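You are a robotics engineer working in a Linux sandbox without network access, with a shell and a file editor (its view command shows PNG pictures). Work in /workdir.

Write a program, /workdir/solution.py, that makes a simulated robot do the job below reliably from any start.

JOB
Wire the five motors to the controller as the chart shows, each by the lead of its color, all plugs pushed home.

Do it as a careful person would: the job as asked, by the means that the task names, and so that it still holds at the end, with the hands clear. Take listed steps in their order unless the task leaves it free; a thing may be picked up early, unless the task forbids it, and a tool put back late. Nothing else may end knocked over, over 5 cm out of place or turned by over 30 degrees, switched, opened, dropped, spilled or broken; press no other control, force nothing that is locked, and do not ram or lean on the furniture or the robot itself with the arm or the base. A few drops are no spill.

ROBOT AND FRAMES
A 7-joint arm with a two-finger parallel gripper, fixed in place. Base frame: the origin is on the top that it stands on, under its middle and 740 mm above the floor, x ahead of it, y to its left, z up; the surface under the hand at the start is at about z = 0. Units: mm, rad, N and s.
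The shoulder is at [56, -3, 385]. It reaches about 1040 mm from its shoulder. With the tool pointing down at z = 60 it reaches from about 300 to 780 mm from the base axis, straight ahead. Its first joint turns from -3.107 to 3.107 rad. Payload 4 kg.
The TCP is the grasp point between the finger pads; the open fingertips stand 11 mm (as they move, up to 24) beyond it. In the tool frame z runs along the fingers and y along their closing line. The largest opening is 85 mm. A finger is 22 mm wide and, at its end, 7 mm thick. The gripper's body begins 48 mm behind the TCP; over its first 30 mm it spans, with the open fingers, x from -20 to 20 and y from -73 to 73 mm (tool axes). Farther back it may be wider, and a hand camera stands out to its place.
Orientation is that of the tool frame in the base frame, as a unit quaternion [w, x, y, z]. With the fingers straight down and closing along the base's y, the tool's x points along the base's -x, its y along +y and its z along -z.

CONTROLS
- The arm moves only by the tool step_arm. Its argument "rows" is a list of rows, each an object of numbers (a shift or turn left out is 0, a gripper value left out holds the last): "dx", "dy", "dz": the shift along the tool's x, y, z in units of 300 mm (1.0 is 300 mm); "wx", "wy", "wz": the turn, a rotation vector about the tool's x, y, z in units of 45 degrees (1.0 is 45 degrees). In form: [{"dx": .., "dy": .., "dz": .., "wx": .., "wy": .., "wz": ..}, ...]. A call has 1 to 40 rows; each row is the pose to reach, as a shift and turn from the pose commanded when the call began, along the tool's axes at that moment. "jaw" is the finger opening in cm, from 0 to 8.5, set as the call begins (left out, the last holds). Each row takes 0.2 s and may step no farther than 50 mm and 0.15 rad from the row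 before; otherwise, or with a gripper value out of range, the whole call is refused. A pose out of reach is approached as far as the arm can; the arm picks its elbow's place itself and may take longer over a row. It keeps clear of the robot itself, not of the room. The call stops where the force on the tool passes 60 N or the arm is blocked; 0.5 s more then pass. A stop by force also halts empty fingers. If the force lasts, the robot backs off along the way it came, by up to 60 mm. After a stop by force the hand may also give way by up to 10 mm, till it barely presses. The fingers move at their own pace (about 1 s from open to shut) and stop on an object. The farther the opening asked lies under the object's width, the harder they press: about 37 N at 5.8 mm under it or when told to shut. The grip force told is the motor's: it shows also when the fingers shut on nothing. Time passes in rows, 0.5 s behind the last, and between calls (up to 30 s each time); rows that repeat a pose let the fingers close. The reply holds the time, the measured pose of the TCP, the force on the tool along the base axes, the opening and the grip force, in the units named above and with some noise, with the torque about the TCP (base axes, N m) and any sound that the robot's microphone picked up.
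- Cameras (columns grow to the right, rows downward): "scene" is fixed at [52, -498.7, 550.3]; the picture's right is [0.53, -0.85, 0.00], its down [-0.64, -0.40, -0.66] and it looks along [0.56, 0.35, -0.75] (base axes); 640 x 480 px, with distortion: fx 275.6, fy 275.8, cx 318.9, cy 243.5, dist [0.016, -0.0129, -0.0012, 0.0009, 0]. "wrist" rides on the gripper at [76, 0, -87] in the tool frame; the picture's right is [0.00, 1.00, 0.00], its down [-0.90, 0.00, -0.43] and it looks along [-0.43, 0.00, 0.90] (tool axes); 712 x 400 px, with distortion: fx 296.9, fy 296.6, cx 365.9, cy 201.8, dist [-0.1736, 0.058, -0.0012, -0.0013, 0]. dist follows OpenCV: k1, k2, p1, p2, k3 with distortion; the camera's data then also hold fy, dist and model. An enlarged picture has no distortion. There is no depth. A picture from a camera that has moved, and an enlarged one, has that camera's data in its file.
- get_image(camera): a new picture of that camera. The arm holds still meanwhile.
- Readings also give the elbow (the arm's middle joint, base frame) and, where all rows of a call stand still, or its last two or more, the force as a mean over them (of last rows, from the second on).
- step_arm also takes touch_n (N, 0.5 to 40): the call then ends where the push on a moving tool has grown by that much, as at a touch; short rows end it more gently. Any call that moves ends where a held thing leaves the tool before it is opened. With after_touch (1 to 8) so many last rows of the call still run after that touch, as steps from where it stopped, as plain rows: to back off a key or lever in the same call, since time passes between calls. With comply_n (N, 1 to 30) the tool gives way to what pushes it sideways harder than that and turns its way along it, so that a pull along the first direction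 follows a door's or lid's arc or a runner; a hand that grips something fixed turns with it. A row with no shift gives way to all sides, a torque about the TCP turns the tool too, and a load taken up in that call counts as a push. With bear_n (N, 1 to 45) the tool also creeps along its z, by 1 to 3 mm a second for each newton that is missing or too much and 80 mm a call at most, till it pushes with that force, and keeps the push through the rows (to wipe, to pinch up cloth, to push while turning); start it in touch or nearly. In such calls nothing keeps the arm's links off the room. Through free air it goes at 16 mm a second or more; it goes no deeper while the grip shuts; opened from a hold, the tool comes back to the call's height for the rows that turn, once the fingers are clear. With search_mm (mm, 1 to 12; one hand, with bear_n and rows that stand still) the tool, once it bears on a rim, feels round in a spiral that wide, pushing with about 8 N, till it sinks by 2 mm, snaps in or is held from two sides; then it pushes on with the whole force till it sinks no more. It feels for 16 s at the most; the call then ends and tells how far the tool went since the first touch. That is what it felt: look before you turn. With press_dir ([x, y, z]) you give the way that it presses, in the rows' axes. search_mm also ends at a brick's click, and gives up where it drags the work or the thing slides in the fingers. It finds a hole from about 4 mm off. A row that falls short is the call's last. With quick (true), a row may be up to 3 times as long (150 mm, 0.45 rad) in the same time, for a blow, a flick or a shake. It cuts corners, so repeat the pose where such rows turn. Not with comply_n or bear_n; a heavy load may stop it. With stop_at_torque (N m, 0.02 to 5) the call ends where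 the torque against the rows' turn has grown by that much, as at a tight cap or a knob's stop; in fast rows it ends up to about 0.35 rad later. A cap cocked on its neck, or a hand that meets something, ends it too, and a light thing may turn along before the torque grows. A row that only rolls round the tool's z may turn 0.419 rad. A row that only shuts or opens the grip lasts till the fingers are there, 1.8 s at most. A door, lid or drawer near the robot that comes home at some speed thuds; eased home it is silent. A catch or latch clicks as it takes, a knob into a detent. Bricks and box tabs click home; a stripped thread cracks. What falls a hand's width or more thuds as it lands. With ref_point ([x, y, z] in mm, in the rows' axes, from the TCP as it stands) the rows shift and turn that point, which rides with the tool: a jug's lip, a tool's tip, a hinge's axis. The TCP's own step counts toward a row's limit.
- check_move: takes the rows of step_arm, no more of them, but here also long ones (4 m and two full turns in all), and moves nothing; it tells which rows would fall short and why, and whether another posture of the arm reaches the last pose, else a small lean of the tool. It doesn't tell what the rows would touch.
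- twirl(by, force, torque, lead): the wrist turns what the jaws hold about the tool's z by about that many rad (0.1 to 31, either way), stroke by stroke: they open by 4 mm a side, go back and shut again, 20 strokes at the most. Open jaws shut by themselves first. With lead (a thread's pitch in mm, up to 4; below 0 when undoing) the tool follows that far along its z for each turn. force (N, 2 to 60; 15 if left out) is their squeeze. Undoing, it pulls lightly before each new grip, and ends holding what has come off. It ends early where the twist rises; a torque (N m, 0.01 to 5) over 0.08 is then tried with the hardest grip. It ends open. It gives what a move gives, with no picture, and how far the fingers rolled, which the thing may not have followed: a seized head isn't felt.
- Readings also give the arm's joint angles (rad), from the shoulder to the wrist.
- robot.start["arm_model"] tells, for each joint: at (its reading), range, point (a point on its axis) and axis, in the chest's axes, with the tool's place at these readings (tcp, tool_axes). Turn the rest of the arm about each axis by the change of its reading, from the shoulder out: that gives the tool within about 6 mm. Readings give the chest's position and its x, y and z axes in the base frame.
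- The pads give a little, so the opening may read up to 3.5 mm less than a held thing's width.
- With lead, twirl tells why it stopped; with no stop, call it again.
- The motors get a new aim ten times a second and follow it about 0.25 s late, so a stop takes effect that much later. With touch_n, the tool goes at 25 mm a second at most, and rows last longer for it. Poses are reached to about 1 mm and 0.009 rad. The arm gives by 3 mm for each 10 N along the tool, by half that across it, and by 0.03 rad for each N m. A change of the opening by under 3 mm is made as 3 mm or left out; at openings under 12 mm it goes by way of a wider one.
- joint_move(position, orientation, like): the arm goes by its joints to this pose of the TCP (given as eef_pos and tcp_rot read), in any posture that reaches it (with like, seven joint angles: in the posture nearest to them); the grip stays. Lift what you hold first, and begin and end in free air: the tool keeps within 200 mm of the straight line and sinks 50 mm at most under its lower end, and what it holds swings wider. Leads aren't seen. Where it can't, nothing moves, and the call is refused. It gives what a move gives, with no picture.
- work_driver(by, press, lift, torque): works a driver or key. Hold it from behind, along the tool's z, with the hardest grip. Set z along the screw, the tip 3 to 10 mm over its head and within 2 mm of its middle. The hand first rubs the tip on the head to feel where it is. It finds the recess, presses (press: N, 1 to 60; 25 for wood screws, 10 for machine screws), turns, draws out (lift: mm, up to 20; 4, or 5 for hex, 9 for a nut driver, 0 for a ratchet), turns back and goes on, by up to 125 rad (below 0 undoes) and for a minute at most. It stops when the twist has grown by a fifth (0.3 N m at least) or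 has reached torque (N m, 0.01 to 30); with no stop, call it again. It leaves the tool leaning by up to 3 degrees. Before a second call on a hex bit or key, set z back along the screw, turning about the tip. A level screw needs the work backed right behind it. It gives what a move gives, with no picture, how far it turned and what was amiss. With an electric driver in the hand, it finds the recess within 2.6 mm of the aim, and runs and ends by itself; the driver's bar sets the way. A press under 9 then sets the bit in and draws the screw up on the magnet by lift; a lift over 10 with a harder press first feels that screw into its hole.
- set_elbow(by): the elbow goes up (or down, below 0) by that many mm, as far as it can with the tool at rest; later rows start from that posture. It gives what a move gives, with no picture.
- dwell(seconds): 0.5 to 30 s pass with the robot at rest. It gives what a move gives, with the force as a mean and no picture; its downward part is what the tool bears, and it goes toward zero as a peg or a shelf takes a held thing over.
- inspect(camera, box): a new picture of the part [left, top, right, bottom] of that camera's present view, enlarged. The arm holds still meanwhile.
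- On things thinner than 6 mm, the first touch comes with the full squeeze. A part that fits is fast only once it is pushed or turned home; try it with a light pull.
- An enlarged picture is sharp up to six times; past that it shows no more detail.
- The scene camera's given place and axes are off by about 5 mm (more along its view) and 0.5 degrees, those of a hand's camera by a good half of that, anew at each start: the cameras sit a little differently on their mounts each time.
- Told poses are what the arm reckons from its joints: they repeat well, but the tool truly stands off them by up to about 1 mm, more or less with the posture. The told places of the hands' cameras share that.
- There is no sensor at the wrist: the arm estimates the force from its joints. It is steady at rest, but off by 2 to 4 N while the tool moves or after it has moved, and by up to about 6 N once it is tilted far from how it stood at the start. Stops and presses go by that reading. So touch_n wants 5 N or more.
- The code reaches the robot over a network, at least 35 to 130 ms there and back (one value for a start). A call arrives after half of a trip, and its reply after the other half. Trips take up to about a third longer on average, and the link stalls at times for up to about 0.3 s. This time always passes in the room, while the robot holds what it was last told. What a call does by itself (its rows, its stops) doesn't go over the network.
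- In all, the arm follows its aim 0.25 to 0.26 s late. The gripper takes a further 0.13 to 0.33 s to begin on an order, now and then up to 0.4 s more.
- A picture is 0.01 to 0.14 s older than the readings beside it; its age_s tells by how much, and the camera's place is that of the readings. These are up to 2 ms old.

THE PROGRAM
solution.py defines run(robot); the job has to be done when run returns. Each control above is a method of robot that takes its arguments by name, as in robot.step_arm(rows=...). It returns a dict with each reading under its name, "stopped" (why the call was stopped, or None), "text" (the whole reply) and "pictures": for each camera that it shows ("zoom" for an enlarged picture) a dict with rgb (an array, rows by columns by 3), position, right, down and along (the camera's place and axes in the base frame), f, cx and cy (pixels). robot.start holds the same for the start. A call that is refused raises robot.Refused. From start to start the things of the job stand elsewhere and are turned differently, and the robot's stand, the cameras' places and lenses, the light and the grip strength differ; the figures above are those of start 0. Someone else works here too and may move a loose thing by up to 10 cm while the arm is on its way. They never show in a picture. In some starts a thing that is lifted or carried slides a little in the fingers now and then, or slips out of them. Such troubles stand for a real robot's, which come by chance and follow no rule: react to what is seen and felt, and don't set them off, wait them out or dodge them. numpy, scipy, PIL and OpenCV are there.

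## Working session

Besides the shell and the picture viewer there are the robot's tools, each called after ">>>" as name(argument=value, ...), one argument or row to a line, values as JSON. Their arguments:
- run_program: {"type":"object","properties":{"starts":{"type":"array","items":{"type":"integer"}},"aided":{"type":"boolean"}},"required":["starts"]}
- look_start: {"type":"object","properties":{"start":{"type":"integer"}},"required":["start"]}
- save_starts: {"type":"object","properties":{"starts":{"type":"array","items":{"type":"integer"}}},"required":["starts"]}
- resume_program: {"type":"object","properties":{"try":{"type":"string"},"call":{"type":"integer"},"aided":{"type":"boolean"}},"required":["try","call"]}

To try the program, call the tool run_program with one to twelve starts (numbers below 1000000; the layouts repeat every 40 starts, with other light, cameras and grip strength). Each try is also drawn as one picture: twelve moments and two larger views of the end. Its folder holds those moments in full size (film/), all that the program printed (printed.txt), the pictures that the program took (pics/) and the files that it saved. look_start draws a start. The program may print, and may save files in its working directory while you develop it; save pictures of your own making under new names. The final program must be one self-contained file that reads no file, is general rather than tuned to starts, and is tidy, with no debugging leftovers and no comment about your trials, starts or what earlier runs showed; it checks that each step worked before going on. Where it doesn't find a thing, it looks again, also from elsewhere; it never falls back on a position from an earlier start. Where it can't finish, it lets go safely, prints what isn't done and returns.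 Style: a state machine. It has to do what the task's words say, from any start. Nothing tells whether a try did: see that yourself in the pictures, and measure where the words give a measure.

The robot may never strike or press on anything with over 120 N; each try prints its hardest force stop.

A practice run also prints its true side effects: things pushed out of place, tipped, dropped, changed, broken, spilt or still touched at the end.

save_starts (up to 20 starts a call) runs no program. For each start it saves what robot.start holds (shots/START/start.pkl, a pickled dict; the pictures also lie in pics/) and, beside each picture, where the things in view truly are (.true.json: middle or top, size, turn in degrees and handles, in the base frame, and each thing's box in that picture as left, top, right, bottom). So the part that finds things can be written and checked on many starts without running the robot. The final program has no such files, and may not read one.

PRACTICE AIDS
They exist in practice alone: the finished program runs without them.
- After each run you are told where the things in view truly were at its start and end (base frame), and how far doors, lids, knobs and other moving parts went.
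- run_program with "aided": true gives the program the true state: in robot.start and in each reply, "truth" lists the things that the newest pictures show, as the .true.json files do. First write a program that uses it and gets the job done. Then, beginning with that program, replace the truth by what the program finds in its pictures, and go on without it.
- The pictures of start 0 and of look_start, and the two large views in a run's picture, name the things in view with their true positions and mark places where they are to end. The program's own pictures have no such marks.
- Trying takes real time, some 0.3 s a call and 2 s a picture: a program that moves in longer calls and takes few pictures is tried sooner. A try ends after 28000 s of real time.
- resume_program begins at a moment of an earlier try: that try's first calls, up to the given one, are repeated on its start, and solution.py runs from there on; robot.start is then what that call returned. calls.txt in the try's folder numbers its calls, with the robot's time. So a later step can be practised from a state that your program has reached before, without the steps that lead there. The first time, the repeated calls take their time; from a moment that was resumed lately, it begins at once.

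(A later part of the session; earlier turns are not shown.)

```bash
cd /workdir && cat tb.py tr.py vw.py t_top.py | head -120; ls runs/046_start81 | head -20; cat src/g_plan.py
```

```text
# brief trace: tb.py RUN from_t to_t
import sys,re
from vw import run_dir
L=open('runs/%s/trace.txt'%run_dir(sys.argv[1])).read().split('\n'); t=0; out=[]
for l in L:
    m=re.match(r'(\w+) #(\d+) t=(\d+)(.*)',l)
    if m: t=int(m[3])
    if not float(sys.argv[2])<=t<=float(sys.argv[3]): continue
    if m:
        pics=re.findall(r'p(\d+)',m[4]); s=dict(survey='\nSURVEY',look_closely='\n look',choose='').get(m[1],m[1]+('#'+m[2] if m[1]=='grasp' else ''))
        if m[1]=='survey': s+=' #%s t=%d'%(m[2],t)
        out.append(s+(' p'+pics[0] if pics else ''))
    else:
        l=l.strip()
        if l.startswith('plan'):
            if 'lean/roll' not in l: l=re.sub(r' z6.*','(look)',l)
            l='\n  '+l.replace('lean/roll ','').replace(' body 0',' body').replace(' boot 0',' boot')
        l=re.sub(r' prior.*','',l); l=re.sub(r'F \[.*?\] [\d.]+ r\d+: T','T',l)
        out.append(l)
print(' '.join(out))
# usage: tr.py RUN pattern before after   -> trace lines around matches
import sys,re
from vw import run_dir
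L=open('runs/%s/trace.txt'%run_dir(sys.argv[1])).read().split('\n')
b,a=int(sys.argv[3]),int(sys.argv[4]); last=-1
for i,l in enumerate(L):
    if re.search(sys.argv[2],l):
        if max(last+1,i-b)>last+1: print('--')
        for k in range(max(last+1,i-b),min(len(L),i+a+1)): print(L[k][:200]); last=k
# usage: vw.py run cols scale idx... -> v/w.png
import sys,glob
from lg import *
from montage import montage
def run_dir(s):
    return sorted(glob.glob(f'/workdir/runs/{s}') or glob.glob(f'/workdir/runs/{s}*'))[-1].split('/')[-1]
def view_of(G,e):
    return G['colour_maps'](G['View'](e['pic'],e['err'],G['Pose'](*e['frame'])),e['gains'])
if __name__=='__main__':
    d=run_dir(sys.argv[1]); L=load_log(d)['log']; cols=int(sys.argv[2]); sc=float(sys.argv[3])
    idx=[]
    for a in sys.argv[4:]:
        if a.isdigit(): idx.append(int(a))
        elif '-' in a and a[0].isdigit(): lo,hi=a.split('-'); idx+=range(int(lo),int(hi)+1)
        else: idx+=[i for i,e in enumerate(L) if e['tag']==a]
    ims=[cv2.resize(L[i]['pic']['rgb'][...,::-1],(int(712*sc),int(400*sc)),interpolation=cv2.INTER_AREA) for i in idx]
    montage(ims,cols,'v/w.png',['%d %s'%(i,L[i]['tag']) for i in idx]); print(idx, L[idx[0]]['pic']['rgb'].shape)
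# top-down mosaics of the surveys: t_top.py cols run:which ...
from vw import *
G=load_src('a','b','c')
def top(L,idx,k=1.0):
    xs,ys=np.meshgrid(np.arange(-340,400,1/k),np.arange(30,-290,-1/k)); pts=np.stack([xs,ys,0*xs+8],-1)
    out=np.zeros(xs.shape+(3,),np.uint8); best=np.full(xs.shape,1e9)
    for i in idx:
        e=L[i]; v=G['View'](e['pic'],e['err'],G['Pose'](*e['frame'])); px=v.project(pts)
        d=np.where(v.inside(px),np.linalg.norm(pts-v.pose.p,axis=-1),1e9)
        out=np.where((d<best)[...,None],G['sample'](v.rgb,px),out); best=np.minimum(best,d)
    return out[...,::-1].copy()
if __name__=='__main__':
    ims=[];lab=[]; k=float(sys.argv[2])
    for a in sys.argv[3:]:
        r,w=a.split(':'); L=load_log(run_dir(r))['log']; S=[i for i,e in enumerate(L) if e['tag']=='survey']; S=[S[i:i+3] for i in range(0,len(S),3)]
        for n in (range(len(S)) if w=='all' else map(int,w.split(','))): ims.append(top(L,S[n],k)); lab.append('%s %d p%d'%(r[4:],n,S[n][0]))
    montage(ims,int(sys.argv[1]),'v/w.png',lab)
calls.txt
film
film.png
log.pkl
pics
printed.txt
solution.py
trace.txt


# ---------------------------------------------------------------- what the hand must keep clear of

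FINGER_END = 24.0
PAD_CORNERS = grid([-11, 11], [0], [FINGER_END - 13, FINGER_END])
# how far the fingers are open to take a plug by its body or its boot, the cord next to it, or the cord's bow
OPENINGS = {"body": 26.0, "boot": 14.0, "cord": 12.0, "bow": 20.0}
# boxes as (x0, x1, y0, y1, top): the rig and the chart behind it in the rig frame, the robot's stand in its own
RIG_BOXES = np.array([(-98, 98, 0, 80, CONTROLLER_TOP), (*RAIL_ENDS, 0, 42, 23), (-450, 550, 85, 500, 275)]
                     + [box for x in MOTORS_X for box in ((x - 12, x + 12, -11, 0, 46), (x - 21, x + 21, 0, 42, 60),
                                                          (x - 11, x + 11, 10, 32, 86), (x - 21, x + 21, 38, 52, 126))])
STAND_BOXES = np.array([(-120, 120, -135, 260, 105), (0, 120, -60, 60, 450)])
PLUG_BOXES = np.array([(-13, NOSE_TIP, -9.5, 9.5, 7), (-20, -13, -4, 4, 4)])


@functools.lru_cache
def hand_points(opening):
    """Points all over the hand and its camera in the tool frame, with some room to spare above the pads."""
    half = opening / 2
    blocks = [(-11, 11, half, half + 7, 0, FINGER_END), (-15, 15, half, half + 17, -18, 0),
              (-16, 16, half, half + 34, -40, -18), (-23, 23, 0, max(68, half + 34), -92, -44),
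              (-42, 42, 0, 46, -230, -72), (52, 102, 0, 24, -112, -62), (-66, -40, 0, 26, -160, -100),
              (40, 104, 0, 50, -220, -160)]
    points = []
    for block in np.reshape(blocks, (-1, 3, 2)):
        pitch = 7 if block[2, 0] > -50 else 15
        solid = grid(*[np.linspace(low, high, int((high - low) / pitch) + 2) for low, high in block])
        points.append(solid[((solid == block[:, 0]) | (solid == block[:, 1])).any(1)])
    points = np.concatenate(points)
    return np.r_[points, points * [1, -1, 1]]


def in_boxes(points, boxes):
    x, y, z = points[points[:, 2] < boxes[:, 4].max()].T[..., None]
    inside = (x > boxes[:, 0]) & (x < boxes[:, 1]) & (y > boxes[:, 2]) & (y < boxes[:, 3]) & (z < boxes[:, 4])
    return bool(inside.any())


def tip_height(tool, opening):
    """How far the lowest corner of the fingertips is above the bench."""
    return tool.p[2] + tool.R[2, 2] * FINGER_END - np.abs(tool.R[2, :2]) @ [11, opening / 2 + 7]


def grasp_pose(handle, axes, opening, front, depth):
    """The tool with these axes in a handle's frame, its pads reaching front mm along it and depth mm below it.

    Where the bench is in the way they reach less deep."""
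    corners = PAD_CORNERS @ axes.T
    down = axes[:, 2] * [0, 1, 1] / -axes[2, 2]
    tool = handle @ Pose(down * (depth + corners[:, 2].min()) + [front - corners[:, 0].max(), 0, 0], axes)
    way = handle.R @ down
    return tool.shifted(way * max(0, -tip_height(tool, opening)) / way[2])


def bite(handle, tool):
    """How far the closed pads reach below a handle's middle."""
    return -handle.into(tool.out(PAD_CORNERS))[:, 2].min()


def snag_cost(points, tool, opening):
    """What speaks against a grasp for the cords that the fingers would land on or, worse, catch."""
    x, y, z = tool.into(points).T
    weights = ramp(FINGER_END - z, -1.5, 2.5) * np.where(np.abs(y) < opening / 2 + 2, 1.0, 0.5)
    return weights[(np.abs(x) < 12) & (np.abs(y) < opening / 2 + 8)].sum() / 4


# ---------------------------------------------------------------- what to do next

BENCH_MIDDLE = np.array([30.0, -135.0, 0.0])
HOVER = 60.0
STANDOFF = 50.0
# a plug's nose that lies beyond this line may catch under the sockets
NEAR_SOCKETS = -17.0
HANGING_HEIGHT = 385.0
WIRED_DEPTH = 140.0
BOOT_FRONT, BOOT_ADVANCE = -15.0, 5.0
# The pads square a plug's body, so only a hand that holds the round boot can roll to reach farther.
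BODY_LEANS = (0.0, 0.15, 0.3, 0.45)
BOOT_ROLLS = (0.0, -0.08, 0.08, -0.16, 0.16, -0.23, 0.23, -0.3, 0.3)
MOVING_GRIPS = grid([0, np.pi], [0, -0.25, 0.25, -0.5, 0.5, -0.75], [0, -0.25, 0.25])
# Ways to lay a hanging lead down toward its right socket, in rad and in mm from that socket: the hand's
# heading, its way and its place at first, and the place and heading at which the other plug comes to rest.
LAYINGS = [(0.35, 0.35, (-200, -149), (-190, -145), 2.93), (-0.17, -0.17, (-170, -120), (-198, -97), 2.7),
           (-0.7, -0.7, (-130, -120), (-150, -75), 2.3), (0.35, -0.7, (-130, -110), (-165, -122), 2.57),
           (0.75, -0.17, (-160, -105), (-175, -148), 2.83)]
# the costs of laying a plug down elsewhere, and of hauling at a lead's bow or unplugging it to begin anew
MOVING_COST, LAST_RESORT_COST = 5.0, 8.5
# about what laying the rest of the lead adds to the cost of its first plug
FIRST_PLUG_COST = 3.0
# the costs of a wired cord over a loose plug, and on top of that over both plugs of a lead
COVERED_PLUG_COST, COVERED_LEAD_COST = 12.0, 40.0
CLOSE_LOOK_SWINGS = np.array([[0, -0.3, 0], [0.38, 0, 0], [0, 0.3, 0]])


@dataclass(eq=False)
class Plan:
    """Take a part of a lead with the tool in a pose; then put the plug into a socket, or else lay it down better.

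    handle is the pose of what is taken, length its distance from the plug, and laying the way through the air."""
    cost: float
    plug: Plug = None
    part: str = "body"
    tool: Pose = None
    handle: Pose = None
    socket: int = None
    length: float = 0.0
    laying: tuple = ()
    last_resort: bool = False

    @property
    def opening(self):
        return OPENINGS[self.part]

    @property
    def laying_key(self):
        """What tells this way of laying the lead from the others."""
        return self.socket, tuple(self.laying[0].p)


def cheapest(plans, possible=lambda plan: True):
    return next(filter(possible, sorted(filter(None, plans), key=lambda plan: plan.cost)), None)


class Planner:
    """Chooses poses that the arm can reach without touching anything."""

    def __init__(self, arm, wiring, seated):
        self.arm, self.wiring, self.seated = arm, wiring, seated
        self.failures = []
        self.misses = Counter()
        self.fumbles = Counter()
        self.layings_used = Counter()

    # ---- where the hand can be

    def touches(self, tool, opening, plugs=()):
        points = tool.out(hand_points(opening))
        plugged = [box for x, y, _ in SOCKETS[list(self.seated)]
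                   for box in ((x - 9, x + 9, y - 24, y, 41), (x - 5, x + 5, y - 50, y, 38))]
        return (points[:, 2].min() < -1 or in_boxes(points, np.vstack([RIG_BOXES, *plugged]))
                or in_boxes(self.arm.frame.out(points), STAND_BOXES)
                or any(in_boxes(plug.plan_view.into(points), PLUG_BOXES) for plug in plugs))

    def allows(self, tool, margin=4.0, opening=OPENINGS["body"], plugs=()):
        return (self.arm.can_reach(tool, margin) and abs(self.arm.twist(tool)) < LARGEST_TWIST
                and not self.touches(tool, opening, plugs))

    def allows_grasp(self, tool, opening, plugs=()):
        near = [plug for plug in plugs if np.linalg.norm(plug.pose.p - tool.p) < 150]
        return (self.allows(tool, 4, opening, near)
                and all(self.allows(tool.shifted(-back * tool.R[:, 2]), 0, opening) for back in (20, 40, HOVER)))

    def allows_plugging(self, grip, socket, opening, margin):
        """A margin below zero forgives that much of reach and room."""
        tool = (seat_pose(SOCKETS[socket]) @ grip.inverse()).shifted(min(margin, 0) * AHEAD)
        return self.allows(tool, margin, opening) and self.allows(tool.shifted(-STANDOFF * AHEAD), 0, opening)

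    def tilted(self, pose, about, swings=np.zeros((1, 3))):
        """A pose swung about a point in some ways, all of them tilted as far as reach and room demand, or []."""
        pivot = unit(np.cross(about - self.arm.shoulder, UP))
        tilts = sorted(grid(np.linspace(-0.8, 0.8, 21), [0, 0.2, 0.4, 0.6]), key=lambda tilt: np.hypot(*tilt))
        for size, (angle, lean) in itertools.product((1, 0.6), tilts):
            poses = [pose.turned(pivot * angle + [lean, 0, 0] + size * swing, about) for swing in swings]
            if all(self.allows(each, 12) for each in poses):
                return poses
        return []

    def viewpoints(self, target, height, behind, swings=np.zeros((1, 3))):
        """Poses with the camera above and behind a target."""
        axes = hand_axes(np.pi / 2)
        return self.tilted(Pose(target + height * UP - behind * AHEAD - axes @ self.arm.mount.p, axes), target, swings)

    def aloft(self, place, height, heading):
        point = np.r_[place[:2], height]
        return self.tilted(Pose(point, hand_axes(heading)), point)

    def route(self, goal):
        """Poses that lead to a goal over everything that is in the way."""
        here, opening = self.arm.pose, max(OPENINGS["boot"], round(self.arm.opening))
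        for height in (85, 110, 140, 190, 260, 340):
            route = [pose.shifted(UP * max(0, height - pose.p[2])) for pose in (here, goal)] + [goal]
            steps = [step for step in self.arm.path(route, 25) if step.p[2] > height - 1]
            if not any(self.touches(step.shifted(-10 * UP), opening) for step in steps):
                break
        return route

    def way_up(self, plan, tool):
        """Poses that raise a plug from just over the bench, drawing it away from a cord that lies across it."""
        plug, along = plan.plug, plan.plug.plan_view.R[:, 0]
        if plug.covered > 3 and plug.cover.mean() > -5:
            if self.allows(tool.shifted(-30 * along + 20 * UP), 0, plan.opening):
                return [tool.shifted(-30 * along + 45 * UP)]
        elif plug.covered > 3:
            for distance in (40, 28, 16):
                if (plug.pose.out([NOSE_TIP + distance, 0, 0])[1] < NEAR_SOCKETS
                        and self.allows(tool.shifted((distance + 15) * along), 0, plan.opening)):
                    return [tool.shifted(distance * along + height * UP) for height in (0, 45)]
        return [tool.shifted(45 * UP)]

    # ---- ways to take a lead

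    def free_sockets(self, colour):
        return [socket for socket in self.wiring[colour] if socket not in self.seated]

    def setback(self, part, place):
        """What earlier failures with the same part at this place add to a plan's cost."""
        return 3.0 * sum(part == other and np.linalg.norm(place - there) < 12 for other, there in self.failures)

    def plugging_plan(self, plug, socket, others=()):
        """The best way to take a plug so that it can go into a socket, or None."""
        plans = []
        for roll, lean, skew, front, depth in itertools.product(
                plug.body_rolls, BODY_LEANS, (0, -0.2, 0.2), (7.5, 5.0), (7, 2)):
            frame = plug.frame(roll).turned(UP * skew, plug.pose.p)
            tool = grasp_pose(frame, hand_axes(0, lean), OPENINGS["body"], front, depth)
            cost = (1.5 * lean + 3 * abs(skew) + (7.5 - front) / 8 + ramp(bite(frame, tool), 4, 1) * (1 + 4 * lean)
                    + 2 * abs(plug.pitch) + abs(roll) + 4 * abs(plug.roll - roll) + plug.covered / 25)
            if bite(frame, tool) > 0.5:
                plans.append(Plan(cost, plug, "body", tool, frame, socket))
        for roll in BOOT_ROLLS if plug.covered < 10 and abs(plug.pitch) < 0.45 else ():
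            tool = grasp_pose(plug.pose, hand_axes(0, 0, roll), OPENINGS["boot"], BOOT_FRONT, 9)
            cost = 1.5 + 2 * abs(roll) + 4 * abs(plug.pitch) + 2 * abs(plug.roll) + plug.covered / 8
            if bite(rolled(plug.pose, roll), tool) > 1.2 and tool.R[2, 2] < -0.75:
                plans.append(Plan(cost, plug, "boot", tool, plug.pose, socket))
        for plan in plans:
            plan.cost += (snag_cost(plug.around, plan.tool, plan.opening) + self.setback(plan.part, plug.pose.p)
                          + self.misses[socket, plan.part])

        def possible(plan):
            grip = (plan.tool.inverse() @ plan.handle).shifted([3 * (plan.part == "boot"), 0, 0])
            return (self.allows_plugging(grip, socket, plan.opening, 8)
                    and self.allows_grasp(plan.tool, plan.opening, others))

        return cheapest(plans, possible)

    def moving_plan(self, plug, others):
        """The best way to take a plug or its cord just to lay it down elsewhere, or None."""
        # each hold: its cost, the part, its length from the plug, a frame to grasp in, the pads' front, the handle
        roll_to_undo = np.clip(plug.roll, -1, 1)
        holds = [(4 * abs(plug.roll - roll), "body", 0.0, plug.frame(roll), 9.0, plug.frame(roll))
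                 for roll in plug.body_rolls]
        holds += [(0.5 + 3 * abs(roll - roll_to_undo / 2), "boot", 0.0, plug.frame(roll), BOOT_FRONT + 1,
                   plug.frame(roll_to_undo)) for roll in {0, roll_to_undo / 2}]
        holds += [(1.5 + length / 50, "cord", length, place, 11.0, place) for length, place in plug.cord if length > 36]
        plans = []
        for base, part, length, frame, front, handle in holds:
            for (flip, lean, roll), depth in itertools.product(MOVING_GRIPS, (9, 3.5)):
                tool = grasp_pose(frame, hand_axes(flip, lean, roll), OPENINGS[part], front, depth)
                cost = (base + abs(lean) + 4 * abs(roll) + max(0, 2 - bite(frame, tool)) + self.setback(part, handle.p)
                        + (depth < 5) * (0.8 + 3 * abs(lean)) + snag_cost(plug.around, tool, OPENINGS[part]))
                plans.append(Plan(MOVING_COST + cost, plug, part, tool, handle, None, length))
        return cheapest(plans, lambda plan: self.allows_grasp(plan.tool, plan.opening, others))

    def hauling_plan(self, colour, bench):
        """The best way to take a loose lead by its bow, far from the middle of the bench, or None."""
        others = np.vstack([points for other, points in bench.points.items() if other != colour])
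        plans = []
        for place in bench.stretches(colour):
            near = others[np.linalg.norm(others - place.p, axis=1) < 30]
            base = (self.setback("bow", place.p) + len(near) / 15
                    + max(0, 4 - np.linalg.norm(place.p - BENCH_MIDDLE) / 100))
            for flip, lean, roll in MOVING_GRIPS:
                tool = grasp_pose(place, hand_axes(flip, lean, roll), OPENINGS["bow"], 11.0, 9)
                cost = base + abs(lean) + 12 * abs(roll)
                plans.append(Plan(cost, Plug(colour, place, seen_close=True), "bow", tool, place))
        return cheapest(plans, lambda plan: self.allows_grasp(plan.tool, plan.opening, bench.plugs))

    def unplugging_plan(self, socket, gap=0.0):
        """The best way to take a plug that is in a socket so that it can go in again, or None."""
        colour = self.seated.pop(socket)
        plan = self.plugging_plan(Plug(colour, seat_pose(SOCKETS[socket] - gap * AHEAD), seen_close=True), socket)
        self.seated[socket] = colour
        if plan and plan.part == "boot":
            # this plug can't give way, so the fingers come down well behind its body
            back = -BOOT_ADVANCE * AHEAD
            return replace(plan, tool=plan.tool.shifted(back), handle=plan.handle.shifted(back))
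        return plan

    def last_resort(self, colour, bench):
        """For a lead whose loose plugs can't be used: haul it to a better place or, if it is begun, unplug it."""
        if len(self.free_sockets(colour)) == 2:
            plan = self.hauling_plan(colour, bench)
        else:
            plan = self.unplugging_plan(next(socket for socket in self.wiring[colour] if socket in self.seated))
            if plan:
                self.add_laying(plan, None, bench)
        return plan and replace(plan, cost=LAST_RESORT_COST, last_resort=True)

    # ---- keeping the leads out of each other's way

    def covering(self, colour, plug):
        """How likely the lead's cord, once it is wired, hangs over this plug."""
        left, right = sorted(SOCKETS[list(self.wiring[colour]), 0])
        x, y = plug.pose.p[:2]
        legs = np.hypot(min(abs(x - left), abs(x - right)), max(0, -WIRED_DEPTH - y))
        bottom = np.hypot(max(left - x, x - right, 0), y + WIRED_DEPTH)
        return max(np.exp(-(min(legs, bottom) / 28) ** 2), 0.15 * (left < x < right))

    def order_costs(self, bench):
        """For each lead, what speaks against wiring it next; a lead that is begun comes first."""
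        untouched = [colour for colour in self.wiring if len(self.free_sockets(colour)) == 2]
        harm = {}
        for first, later in itertools.permutations(untouched, 2):
            covers = [self.covering(first, plug) for plug in bench.plugs if plug.colour == later]
            harm[first, later] = COVERED_PLUG_COST * sum(covers) + COVERED_LEAD_COST * min(covers, default=0)
        costs = {colour: np.inf if colour in untouched else 0.0 for colour in self.wiring}
        for order in itertools.permutations(untouched) if untouched else ():
            cost = 12 + sum(harm[pair] for pair in itertools.combinations(order, 2))
            costs[order[0]] = min(cost, costs[order[0]])
        return costs

    def effort(self, plug, socket):
        """About what it will cost to get a plug from its place into a socket."""
        plan = self.plugging_plan(plug, socket)
        near_stand = np.linalg.norm((plug.pose.p - self.arm.shoulder)[:2]) < 220
        return min(plan.cost, 4.0) if plan else 4.0 + 4 * near_stand

    def add_laying(self, plan, twin, bench):
        """For a lead's first plug: leave the other one lying, or lift the whole lead and lay it down on top."""
        mouth, colour = SOCKETS[plan.socket] * [1, 1, 0], plan.plug.colour
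        second = next(socket for socket in self.wiring[colour] if socket != plan.socket)
        side = np.sign(mouth[0] - SOCKETS[second, 0])
        seated = seat_pose(SOCKETS[plan.socket]) @ plan.handle.inverse() @ plan.tool
        end, options = plan.plug.end, []
        plan.cost += 5 * (end == -side)
        if (twin and end == side and side * (mouth[0] - twin.pose.p[0]) > 35
                and np.linalg.norm(twin.pose.p - mouth) < 230 and np.linalg.norm(plan.plug.pose.p - mouth) < 180
                and self.arm.turns_directly(plan.tool, seated)):
            options.append((self.effort(twin, second), ()))

        def mirrored(angle):
            return angle if side > 0 else np.pi - angle

        for heading, way, start, rest, rest_heading in LAYINGS:
            start, rest = (mouth * [1, 0, 0] + [side * x, y, 0] for x, y in (start, rest))
            poses = [self.aloft(start + along * level(mirrored(way)), height, mirrored(heading))
                     for along, height in ((0, HANGING_HEIGHT), (0, 330), (120, 230))]
            laying = tuple(itertools.chain(*poses))
            if all(poses) and all(self.arm.turns_directly(pose, seated) for pose in laying):
                resting = Plug(colour, flat_pose(*rest[:2], mirrored(rest_heading), BODY_HALF[2]))
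                on_plugs = sum(np.linalg.norm(plug.pose.p - rest) < 45 for plug in bench.plugs if plug.colour != colour)
                cost = (1 + 2 * (plan.part == "boot") + 10 * bench.clutter(rest, 40, colour) + on_plugs
                        + 2 * self.layings_used[replace(plan, laying=laying).laying_key])
                options.append((cost + self.effort(resting, second), laying))
        cost, plan.laying = min(options, key=lambda option: option[0], default=(8.0, ()))
        plan.cost += cost

    def plans_for(self, plug, bench, ceiling):
        """What can be done with a plug for less than a ceiling. A plan without a tool pose asks for a closer look."""
        others = [other for other in bench.plugs if other is not plug]
        twin = next((other for other in others if other.colour == plug.colour), None)
        free = self.free_sockets(plug.colour)
        plans = list(filter(None, (self.plugging_plan(plug, socket, others) for socket in free)))
        handy = [plan for plan in plans if plan.cost < MOVING_COST and (
            len(free) == 1 or plug.end * (SOCKETS[plan.socket, 0] - SOCKETS[free, 0].mean()) >= 0)]
        for plan in plans:
            if len(free) == 2 and plan.cost < ceiling:
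                self.add_laying(plan, twin, bench)
        extra = FIRST_PLUG_COST * (len(free) == 2) + self.fumbles[plug.colour]
        if not handy and MOVING_COST + extra < ceiling:
            move = self.moving_plan(plug, others) if plug.seen_close else Plan(MOVING_COST + 1, plug)
            plans += [replace(move, cost=move.cost + extra)] if move else []
        return [replace(plan, cost=plan.cost + self.setback("look", plug.pose.p)) for plan in plans]

    def choose(self, bench):
        """The cheapest next step, or None."""
        order, best = self.order_costs(bench), Plan(np.inf)
        for colour in sorted(filter(self.free_sockets, order), key=order.get):
            plans = []
            ceiling = best.cost - order[colour]
            for plug in bench.plugs:
                if plug.colour == colour and ceiling > 0:
                    plans += self.plans_for(plug, bench, ceiling)
                    ceiling = min([ceiling] + [plan.cost for plan in plans])
            extra = FIRST_PLUG_COST * (len(self.free_sockets(colour)) == 2)
            resort = LAST_RESORT_COST + 2 * extra < ceiling and self.last_resort(colour, bench)
            plans += [replace(resort, cost=resort.cost + 2 * extra)] if resort else []
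            best = cheapest([best] + [replace(plan, cost=plan.cost + order[colour]) for plan in plans])
        return best if best.plug else None

    def cord_strain(self, plan, plug):
        """What speaks against a pose for a plug whose cord comes from a socket; inf if it would be taut or looped.

        A plug that didn't lie flat wants its cord drawn out, so that loops and twists can leave it."""
        for socket in set(self.wiring[plan.plug.colour]) & set(self.seated):
            anchor = seat_pose(SOCKETS[socket])
            x, y, _ = plug.p - anchor.out([-21, 0, 0])
            natural = -np.pi / 2 + 1.8 * np.arctan2(x, -y)
            bends = np.linalg.norm(anchor.out([-56, 0, 0]) - plug.out([-56 - max(plan.length - 45, 0), 0, 0]))
            slack = CORD_LENGTH - 85 - plan.length - bends
            twisted = plan.plug.seen_close and abs(plan.plug.roll) > 0.4
            toward = np.sign(SOCKETS[self.free_sockets(plan.plug.colour)[0], 0] - anchor.p[0])
            if slack < 0 or bends < 70 or toward * x < 30:
                return np.inf
            return abs(wrap(heading_of(plug.R[:, 0]) - natural)) + twisted * slack / 25
        return abs(wrap(heading_of(plug.R[:, 0]) - np.pi / 2)) / 2

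    def laying_toward(self, tool, handle):
        """Poses from which a hanging lead is laid out along the bench, up to where its handle is to rest."""
        trailing = handle.out([-200, 0, 0])[0] - handle.p[0]
        x = min(handle.p[0] + np.array([-210, 210]),
                key=lambda x: abs(x - handle.p[0] - trailing) + 4 * max(0, abs(x - BENCH_MIDDLE[0]) - 170))
        poses = [self.aloft([x, BENCH_MIDDLE[1]], height, self.arm.split(tool)[0]) for height in (HANGING_HEIGHT, 300)]
        return tuple(itertools.chain(*poses)) if all(poses) else ()

    def resting_place(self, plan, grip, bench):
        """The tool's pose for laying down what it holds (grip, in the tool frame), clear and within easy reach."""
        colour, held = plan.plug.colour, self.arm.pose @ grip
        free = self.free_sockets(colour)
        others = [other for other in bench.plugs if other is not plan.plug]
        places = []
        for x, y, swing in grid(range(-280, 340, 15), range(-175, -69, 15), np.linspace(-1.65, 1.65, 7)):
            plug = flat_pose(x, y, np.pi / 2 + swing, BODY_HALF[2])
            if plug.out([-30 - plan.length, 0, 0])[1] > -215:
                reach = np.linalg.norm((plug.p - self.arm.shoulder)[:2])
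                moved = np.linalg.norm((plug.p - plan.plug.pose.p)[:2])
                places.append((max(0, abs(reach - 490) - 150) / 25 + np.linalg.norm(plug.p - held.p) / 200
                               + np.linalg.norm(SOCKETS[free] - plug.p, axis=1).min() / 200
                               + self.cord_strain(plan, plug) + 3 * (moved < 30 and plan.socket is None)
                               + sum(self.setback(part, plug.p) for part in ("body", "boot")), plug))
        best = (np.inf, None)
        for cost, plug in sorted(places, key=lambda place: place[0]):
            if cost >= best[0]:
                break
            cost += 25 * bench.clutter(plug.out([-10, 0, 0]), 42, colour)
            cost += 3 * sum(np.linalg.norm(other.pose.p - plug.p) < 45 for other in others)
            tool = (plug @ Pose([-plan.length, 0, -4 * (plan.part in ("cord", "bow"))], np.eye(3))) @ grip.inverse()
            tool = tool.shifted(UP * max(0, -tip_height(tool, plan.opening)))
            cost += 6 * (not self.arm.turns_directly(self.arm.pose, tool))
            if cost < best[0] and self.allows_grasp(tool, plan.opening, others):
                cost += min(self.effort(Plug(colour, plug), socket) for socket in free)
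                best = min(best, (cost, tool), key=lambda item: item[0])
        return best[1]
```

```bash
cd /workdir && python tb.py 046_start81 600 1800 | cut -c1-420; python t_top.py 3 0.75 046_start81:8,9,10,11,12,13,14,15,16,17,18,19
```

```text
rise 
SURVEY #329 t=640 check_seat p91 gap 8 1.5 press_home press 8N/-0.8 19N/-0.8 29N/-0.7 38N/-0.7 38N/-0.8 38N/-1.0 45N/-0.9 2N/-1.2 jaw 8.0 check_seat p92 gap 8 1.4 check_seat p93 gap 9 None gap 9 None check_seat p95 gap 4 1.8 press_home press 7N/-1.9 17N/-0.9 30N/-0.7 38N/-0.7 38N/-0.8 40N/-0.5 45N/-0.5 2N/-0.9 jaw 8.4 check_seat p96 gap 4 1.4 check_seat p97 gap 3 1.2 check_seat p98 gap 1 0.9 check_seat p99 gap 0 0.9 
SURVEY #381 t=704 p102 o[266 -82]62 b[117 -103]179 b[83 -140]-165  
  plan o[266 -82]62 z6 p-1 r3 cov0 sock 9 body cost 0.3 [-1 1] tip 0 snag 0.0 reach 303 
 look p105 close 0.94 [266.2 -81.9 6.4]  
  plan o[266 -82]61 z6 p0 r0 cov0 sock 9 body cost 0.0 [-0 0] tip 0 snag 0.0 reach 310 grasp#393 #397 [264.6 -84.6 23.5] T jaw 17.9 lift p108 held [-3.6 -0.6 25.8][0.5 -15.1 -0.3] 0.88 17.9 carry line_up p109 held [-3.7 -0.4 25.8][0.8 -15.4 -0.5] 0.87 17.9 lay_down rest [245 -70 6] hd 58 rise 
SURVEY #412 t=757 p110 o[247 -69]82 b[128 -95]-164 b[104 -135]-153  
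  plan o[247 -69]82 z6 p-1 r2 cov0 sock 9 body cost 0.2 [-1 0] tip -0 snag 0.0 reach 329 
 look p113 close 0.98 [247.5 -68.4 6.3]  
  plan o[247 -68]82 z6 p0 r0 cov0 sock 9 body cost 0.0 [-0 0] tip 0 snag 0.0 reach 329 grasp#424 #428 [246.8 -71.8 23.6] T jaw 17.9 lift p116 held [-4.5 -0.3 18.5][-0.3 -0.1 -0.3] 0.88 17.9 carry line_up p117 held [-4.6 -0.6 18.3][0.0 -0.4 0.2] 0.93 17.9 socket [-0.2 -0.1 -0.1] push press 18N/-4.6 16N/-0.4 snap 3N/-0.3 jaw 17.9 
SURVEY #440 t=800 p118 b[129 -94]-163 b[109 -133]-148  
  plan b[129 -94]-163 z6 p-2 r1 cov0 sock 7 body cost 14.4 end1 [-2 -0] tip 4 snag 0.0 reach 451 lay [-15 -105] 42 
 look p121 close 0.89 [127.3 -95.2 11.8]  
  plan b[127 -95]-168 z12 p-19 r12 cov26 sock 7 body cost 16.1 end1 [-19 9] tip 0 snag 0.5 reach 560 lay [-15 -105] 42 grasp#452 #457 [124.2 -92.5 28.8] T jaw 17.9 lift p124 held [-4.1 0.4 17.2][-0.2 4.5 -0.1] 0.94 17.9 carry line_up p125 held [-4.4 -0.8 17.4][-0.2 4.5 -0.5] 0.93 17.9 socket [-0.1 -0.1 -0.1] push press 16N/-5.9 23N/-6.0 22N/-0.1 snap 3N/-0.1 jaw 17.9 
SURVEY #474 t=875 p126 b[104 -148]-45  
  plan b[104 -148]-45 z6 p-1 r4 cov0 sock 2 body cost 1.3 [-1 1] tip 3 snag 0.0 reach 473 
 look p129 close 0.91 [102.5 -148.1 8.2]  
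  plan b[103 -148]-45 z8 p1 r4 cov6 sock None body cost 7.1 [-26 16] tip 0 snag 0.4 reach 476 grasp#486 #490 [100.0 -155.2 30.5] T jaw 19.4 lift lay_down rest [20 -145 6] hd 121 #496 [18.1 -141.6 32.8] T rise 
SURVEY #502 t=934 p132 b[65 -144]-177  
  plan b[65 -144]-177 z6 p0 r-1 cov0 sock 2 body cost 2.4 [26 -0] tip 0 snag 1.0 reach 369 
 look p135 close 0.45 [64.3 -146.0 18.0] 
SURVEY #514 t=949 p138 b[65 -144]-178  
  plan b[65 -144]-178 z6 p0 r-1 cov0 sock 2 body cost 5.0 [9 -0] tip 4 snag 0.0 reach 454 
 look p141 close 0.48 [64.4 -145.8 18.1] 
SURVEY #526 t=966 p144 JOINT [-0.17 0.70 -0.37 1.44 0.27 1.04 1.32] -> [0.03 0.67 -0.02 1.45 0.01 1.02 1.52] b[66 -144]-177  
  plan b[66 -144]-177 z6 p0 r-1 cov0 sock 2 body cost 8.0 [9 0] tip 4 snag 0.0 reach 453 
 look p147 close 0.45 [64.2 -145.8 18.1] 
SURVEY #539 t=985 p150 b[67 -144]-179  
  plan b[145 -22]89 z34 p0 r0 cov0 sock 7 body cost 8.5 RESORT [-0 0] tip 27 snag 0.0 reach 434 lay [-55 -149] 20 
SURVEY #545 t=994 p153 b[57 -141]177  
  plan b[145 -22]89 z34 p0 r0 cov0 sock 7 body cost 8.5 RESORT [-0 0] tip 27 snag 0.0 reach 434 lay [-55 -149] 20 
SURVEY #551 t=1002 p156 b[61 -146]-174  
  plan b[145 -22]89 z34 p0 r0 cov0 sock 7 body cost 8.5 RESORT [-0 0] tip 27 snag 0.0 reach 434 lay [-55 -149] 20 grasp#557 jaw 17.9 unplug #563 [144.2 -45.7 51.4] F [0 0 0] 17.9  heard: pop carry line_up p159 held [-3.1 -0.3 17.8][0.1 0.1 -0.3] 0.93 17.9 socket [-0.1 -0.0 -0.1] push press 16N/-6.1 20N/-4.2 28N/-0.2 snap 2N/-0.2 jaw 17.9 
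SURVEY #576 t=1058 p160 JOINT [-0.17 0.70 -0.36 1.44 0.26 1.05 1.32] -> [0.03 0.67 -0.01 1.44 0.00 1.03 1.53] b[-1 -109]139  
  plan b[-1 -109]139 z6 p1 r-2 cov0 sock 2 body cost 0.7 [19 -0] tip -0 snag 0.0 reach 496 
 look p163 close 0.92 [1.7 -109.0 16.8]  
  plan b[2 -109]134 z17 p23 r70 cov7 sock None boot cost 6.2 [-2 26] tip 0 snag 0.2 reach 500 grasp#589 #593 [27.0 -120.5 26.5] T jaw 5.7 lift lay_down rest [-40 -160 10] hd 58 rise 
SURVEY #604 t=1113 p166 JOINT [-0.17 0.70 -0.36 1.44 0.27 1.04 1.32] -> [0.03 0.66 -0.02 1.45 0.01 1.02 1.53] b[-20 -144]91  
  plan b[-20 -144]91 z6 p2 r0 cov0 sock 2 body cost 1.2 [3 -0] tip 3 snag 0.1 reach 593 
 look p169 close 0.95 [-22.1 -143.7 12.4]  
  plan b[-22 -144]93 z12 p17 r88 cov7 sock None boot cost 7.9 [3 14] tip 0 snag 0.1 reach 516 grasp#617 #621 [-15.2 -170.5 26.6] T jaw 6.8 lift lay_down rest [-25 -175 12] hd 26 rise 
SURVEY #632 t=1167 p172 b[20 -146]150  
  plan b[20 -146]150 z6 p0 r-9 cov0 sock 2 body cost 0.6 [8 -6] tip 0 snag 0.0 reach 534 
 look p175 close 0.84 [16.7 -145.8 9.1]  
  plan b[145 -22]89 z34 p0 r0 cov0 sock 7 body cost 8.5 RESORT [-0 0] tip 27 snag 0.0 reach 434 lay [15 -120] -40 
SURVEY #644 t=1183 p178 JOINT [-0.12 0.96 -0.47 1.12 0.42 1.15 1.23] -> [0.07 0.91 -0.02 1.13 0.02 1.11 1.47] b[19 -144]145  
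  plan b[19 -144]145 z6 p-1 r-2 cov0 sock 2 body cost 0.4 [7 0] tip -0 snag 0.0 reach 517 
 look p181 close 0.86 [16.9 -146.1 9.4]  
  plan b[145 -22]89 z34 p0 r0 cov0 sock 7 body cost 8.5 RESORT [-0 0] tip 27 snag 0.0 reach 434 lay [15 -120] -40 
SURVEY #657 t=1202 p184 b[20 -147]151  
  plan b[20 -147]151 z6 p-1 r-6 cov0 sock 2 body cost 0.5 [8 -3] tip 0 snag 0.0 reach 523 
 look p187 close 0.85 [16.9 -145.8 9.5]  
  plan b[145 -22]89 z34 p0 r0 cov0 sock 7 body cost 8.5 RESORT [-0 0] tip 27 snag 0.0 reach 434 lay [15 -110] 20 grasp#669 jaw 17.9 unplug #675 [145.8 -45.1 50.8] F [1 -0 0] 17.9  heard: pop carry line_up p190 held [-2.3 -0.5 17.5][0.3 -0.1 -0.3] 0.93 17.9 socket [-0.2 -0.1 -0.1] push press 15N/-6.3 20N/-5.9 25N/-0.1 snap 3N/-0.1 jaw 17.9 
SURVEY #688 t=1267 p191 JOINT [-0.34 0.79 -0.71 1.42 0.53 1.13 1.12] -> [0.03 0.67 -0.02 1.44 0.01 1.04 1.52] b[110 -161]-166  
  plan b[110 -161]-166 z6 p0 r-3 cov0 sock 2 body cost 1.8 [-0 -0] tip 4 snag 0.0 reach 460 
 look p194 close 0.88 [108.2 -159.4 9.8]  
  plan b[108 -159]-172 z10 p0 r87 cov2 sock None boot cost 8.5 [-0 0] tip 1 snag 1.5 reach 440 grasp#701 jaw 6.8 lift lay_down rest None rise 
SURVEY #716 t=1320 p197 b[112 -163]-177  
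  plan b[112 -163]-177 z6 p0 r-4 cov0 sock 2 body cost 1.9 [-0 -2] tip 3 snag 0.1 reach 461 
 look p200 close 0.90 [109.6 -161.2 9.9]  
  plan b[145 -22]89 z34 p0 r0 cov0 sock 7 body cost 8.5 RESORT [-0 0] tip 27 snag 0.0 reach 434 lay [15 -120] -40 
SURVEY #728 t=1336 p203 b[108 -163]-178  
  plan b[108 -163]-178 z6 p2 r-2 cov0 sock 2 body cost 1.9 [3 0] tip 3 snag 0.1 reach 446 
 look p206 close 0.95 [109.6 -161.3 9.6]  
  plan b[145 -22]89 z34 p0 r0 cov0 sock 7 body cost 8.5 RESORT [-0 0] tip 27 snag 0.0 reach 434 lay [15 -120] -40 
SURVEY #740 t=1353 p209 JOINT [-0.32 0.64 -0.42 1.79 0.36 0.79 1.29] -> [-0.05 0.59 -0.02 1.80 0.02 0.75 1.60] b[110 -164]-177  
  plan b[110 -164]-177 z6 p0 r-4 cov0 sock 2 body cost 1.9 [1 -1] tip 3 snag 0.1 reach 455 
 look p212 close 0.87 [110.0 -161.3 9.9]  
  plan b[145 -22]89 z34 p0 r0 cov0 sock 7 body cost 8.5 RESORT [-0 0] tip 27 snag 0.0 reach 434 lay [15 -120] -40 grasp#753 jaw 17.9 unplug #759 [146.0 -45.6 50.4] F [1 -0 0] 17.9  heard: pop carry line_up p215 held [-2.0 -0.3 17.6][0.1 -4.6 -0.2] 0.93 17.9 socket [-0.3 0.1 0.1] push press 16N/-6.3 21N/-4.6 27N/-0.5 snap 2N/-0.3 jaw 17.9 
SURVEY #772 t=1426 p216 JOINT [-0.28 0.75 -0.57 1.43 0.43 1.10 1.20] -> [0.04 0.67 -0.02 1.44 0.02 1.04 1.52] b[115 -123]-12  
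  plan b[115 -123]-12 z6 p-1 r-2 cov0 sock 2 body cost 1.2 [-2 -0] tip 4 snag 0.0 reach 452 
 look p219 close 0.34 [100.4 -123.5 12.1] 
SURVEY #785 t=1443 p222 b[115 -122]-12  
  plan b[115 -122]-12 z6 p-1 r-1 cov0 sock 2 body cost 4.2 [-2 0] tip 4 snag 0.0 reach 453 
 look p225 close 0.37 [100.4 -123.0 11.5] 
SURVEY #797 t=1459 p228 JOINT [-0.22 0.72 -0.46 1.44 0.35 1.06 1.25] -> [0.04 0.67 -0.01 1.45 0.02 1.03 1.51] b[115 -123]-13  
  plan b[115 -123]-13 z6 p0 r-2 cov0 sock 2 body cost 7.2 [-1 0] tip 4 snag 0.0 reach 458 
 look p231 close 0.36 [100.7 -122.7 11.3] 
SURVEY #810 t=1478 p234 b[115 -122]-11  
  plan b[145 -22]89 z34 p0 r0 cov0 sock 7 body cost 8.5 RESORT [-0 0] tip 27 snag 0.0 reach 434 lay [-25 -120] -9 
SURVEY #816 t=1487 p237 b[111 -118]-149  
  plan b[145 -22]89 z34 p0 r0 cov0 sock 7 body cost 8.5 RESORT [-0 0] tip 27 snag 0.0 reach 434 lay [-25 -120] -9 
SURVEY #822 t=1495 p240 b[116 -123]137  
  plan b[145 -22]89 z34 p0 r0 cov0 sock 7 body cost 8.5 RESORT [-0 0] tip 27 snag 0.0 reach 434 lay [-25 -120] -9 grasp#828 jaw 17.9 unplug #834 [145.0 -46.4 50.8] F [-0 -1 -0] 17.9  heard: pop carry line_up p243 held [-2.8 -0.5 17.8][0.0 -4.1 -0.4] 1.00 17.9 socket [-0.3 0.0 0.0] push press 15N/-6.3 21N/-1.6 snap 1N/-0.5 jaw 17.9 
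SURVEY #846 t=1552 p244 JOINT [-0.23 0.73 -0.48 1.43 0.36 1.07 1.25] -> [0.04 0.67 -0.01 1.45 0.00 1.03 1.53] b[63 -105]160  
  plan b[63 -105]160 z6 p0 r-3 cov0 sock 2 body cost 1.2 [16 -0] tip -0 snag 0.5 reach 419 
 look p247 close 0.96 [63.4 -105.1 10.1]  
  plan b[63 -105]157 z10 p0 r89 cov5 sock None boot cost 6.6 [-0 -14] tip 0 snag 0.1 reach 461 grasp#859 #863 [87.7 -111.2 26.0] T jaw 7.2 lift lay_down rest [-70 -175 15] hd -175 rise 
SURVEY #874 t=1611 p250 b[-18 -148]103  
  plan b[-18 -148]103 z6 p-2 r-1 cov0 sock 2 body cost 0.6 [6 0] tip -0 snag 0.2 reach 585 
 look p253 close 0.87 [-21.3 -147.3 14.3]  
  plan b[145 -22]89 z34 p0 r0 cov0 sock 7 body cost 8.5 RESORT [-0 0] tip 27 snag 0.0 reach 434 lay [-15 -105] 42 
SURVEY #886 t=1628 p256 b[-16 -145]99  
  plan b[-16 -145]99 z6 p3 r0 cov0 sock 2 body cost 1.4 [4 -0] tip 3 snag 0.3 reach 585 
 look p259 close 0.87 [-21.6 -147.0 13.8]  
  plan b[145 -22]89 z34 p0 r0 cov0 sock 7 body cost 8.5 RESORT [-0 0] tip 27 snag 0.0 reach 434 lay [-15 -105] 42 
SURVEY #898 t=1646 p262 b[-26 -147]113  
  plan b[-26 -147]113 z6 p6 r-1 cov0 sock 2 body cost 0.5 [16 -0] tip -0 snag 0.0 reach 573 
 look p265 close 0.86 [-21.5 -147.2 14.3]  
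  plan b[145 -22]89 z34 p0 r0 cov0 sock 7 body cost 8.5 RESORT [-0 0] tip 27 snag 0.0 reach 434 lay [-15 -105] 42 grasp#910 jaw 17.9 unplug #916 [144.5 -45.6 51.3] F [1 -1 0] 17.9  heard: pop carry line_up p268 held [-3.2 -0.7 18.4][-0.2 -4.0 -0.4] 0.91 17.9 socket [-0.2 0.0 0.0] push press 15N/-6.4 24N/-6.4 24N/-0.7 snap 3N/-0.7 jaw 17.9 
SURVEY #929 t=1712 p269 JOINT [-0.27 0.74 -0.55 1.43 0.40 1.09 1.22] -> [0.03 0.67 -0.02 1.44 0.00 1.04 1.53] b[2 -124]155  
  plan b[2 -124]155 z6 p0 r5 cov0 sock 2 body cost 1.3 [-1 2] tip 3 snag 0.0 reach 562 
 look p272 close 0.90 [2.8 -125.2 13.3]  
  plan b[3 -125]154 z13 p-3 r31 cov3 sock 2 body cost 1.6 [4 21] tip 1 snag 0.1 reach 499 grasp#942 jaw 19.4 lift p275 held [-2.2 0.3 20.6][4.0 10.9 0.0] 0.76 18.6 carry line_up p276 held [-3.3 -0.3 21.9][6.7 9.0 0.1] 0.96 18.6 socket [-0.3 0.1 0.2] push press 13N/-6.9 17N/-0.3 snap 3N/-0.3 jaw 18.6 
SURVEY #958 t=1758 check_seat p277 gap 2 0.8 check_seat p278 gap 1 0.7 check_seat p279 gap 0 0.8 check_seat p280 gap 6 1.1 check_seat p281 gap 5 0.7 check_seat p282 gap 3 1.1 check_seat p283 gap 4 1.0 check_seat p284 gap 7 0.7 check_seat p285 gap 8 1.2 check_seat p286 gap 9 1.1 leave report
```

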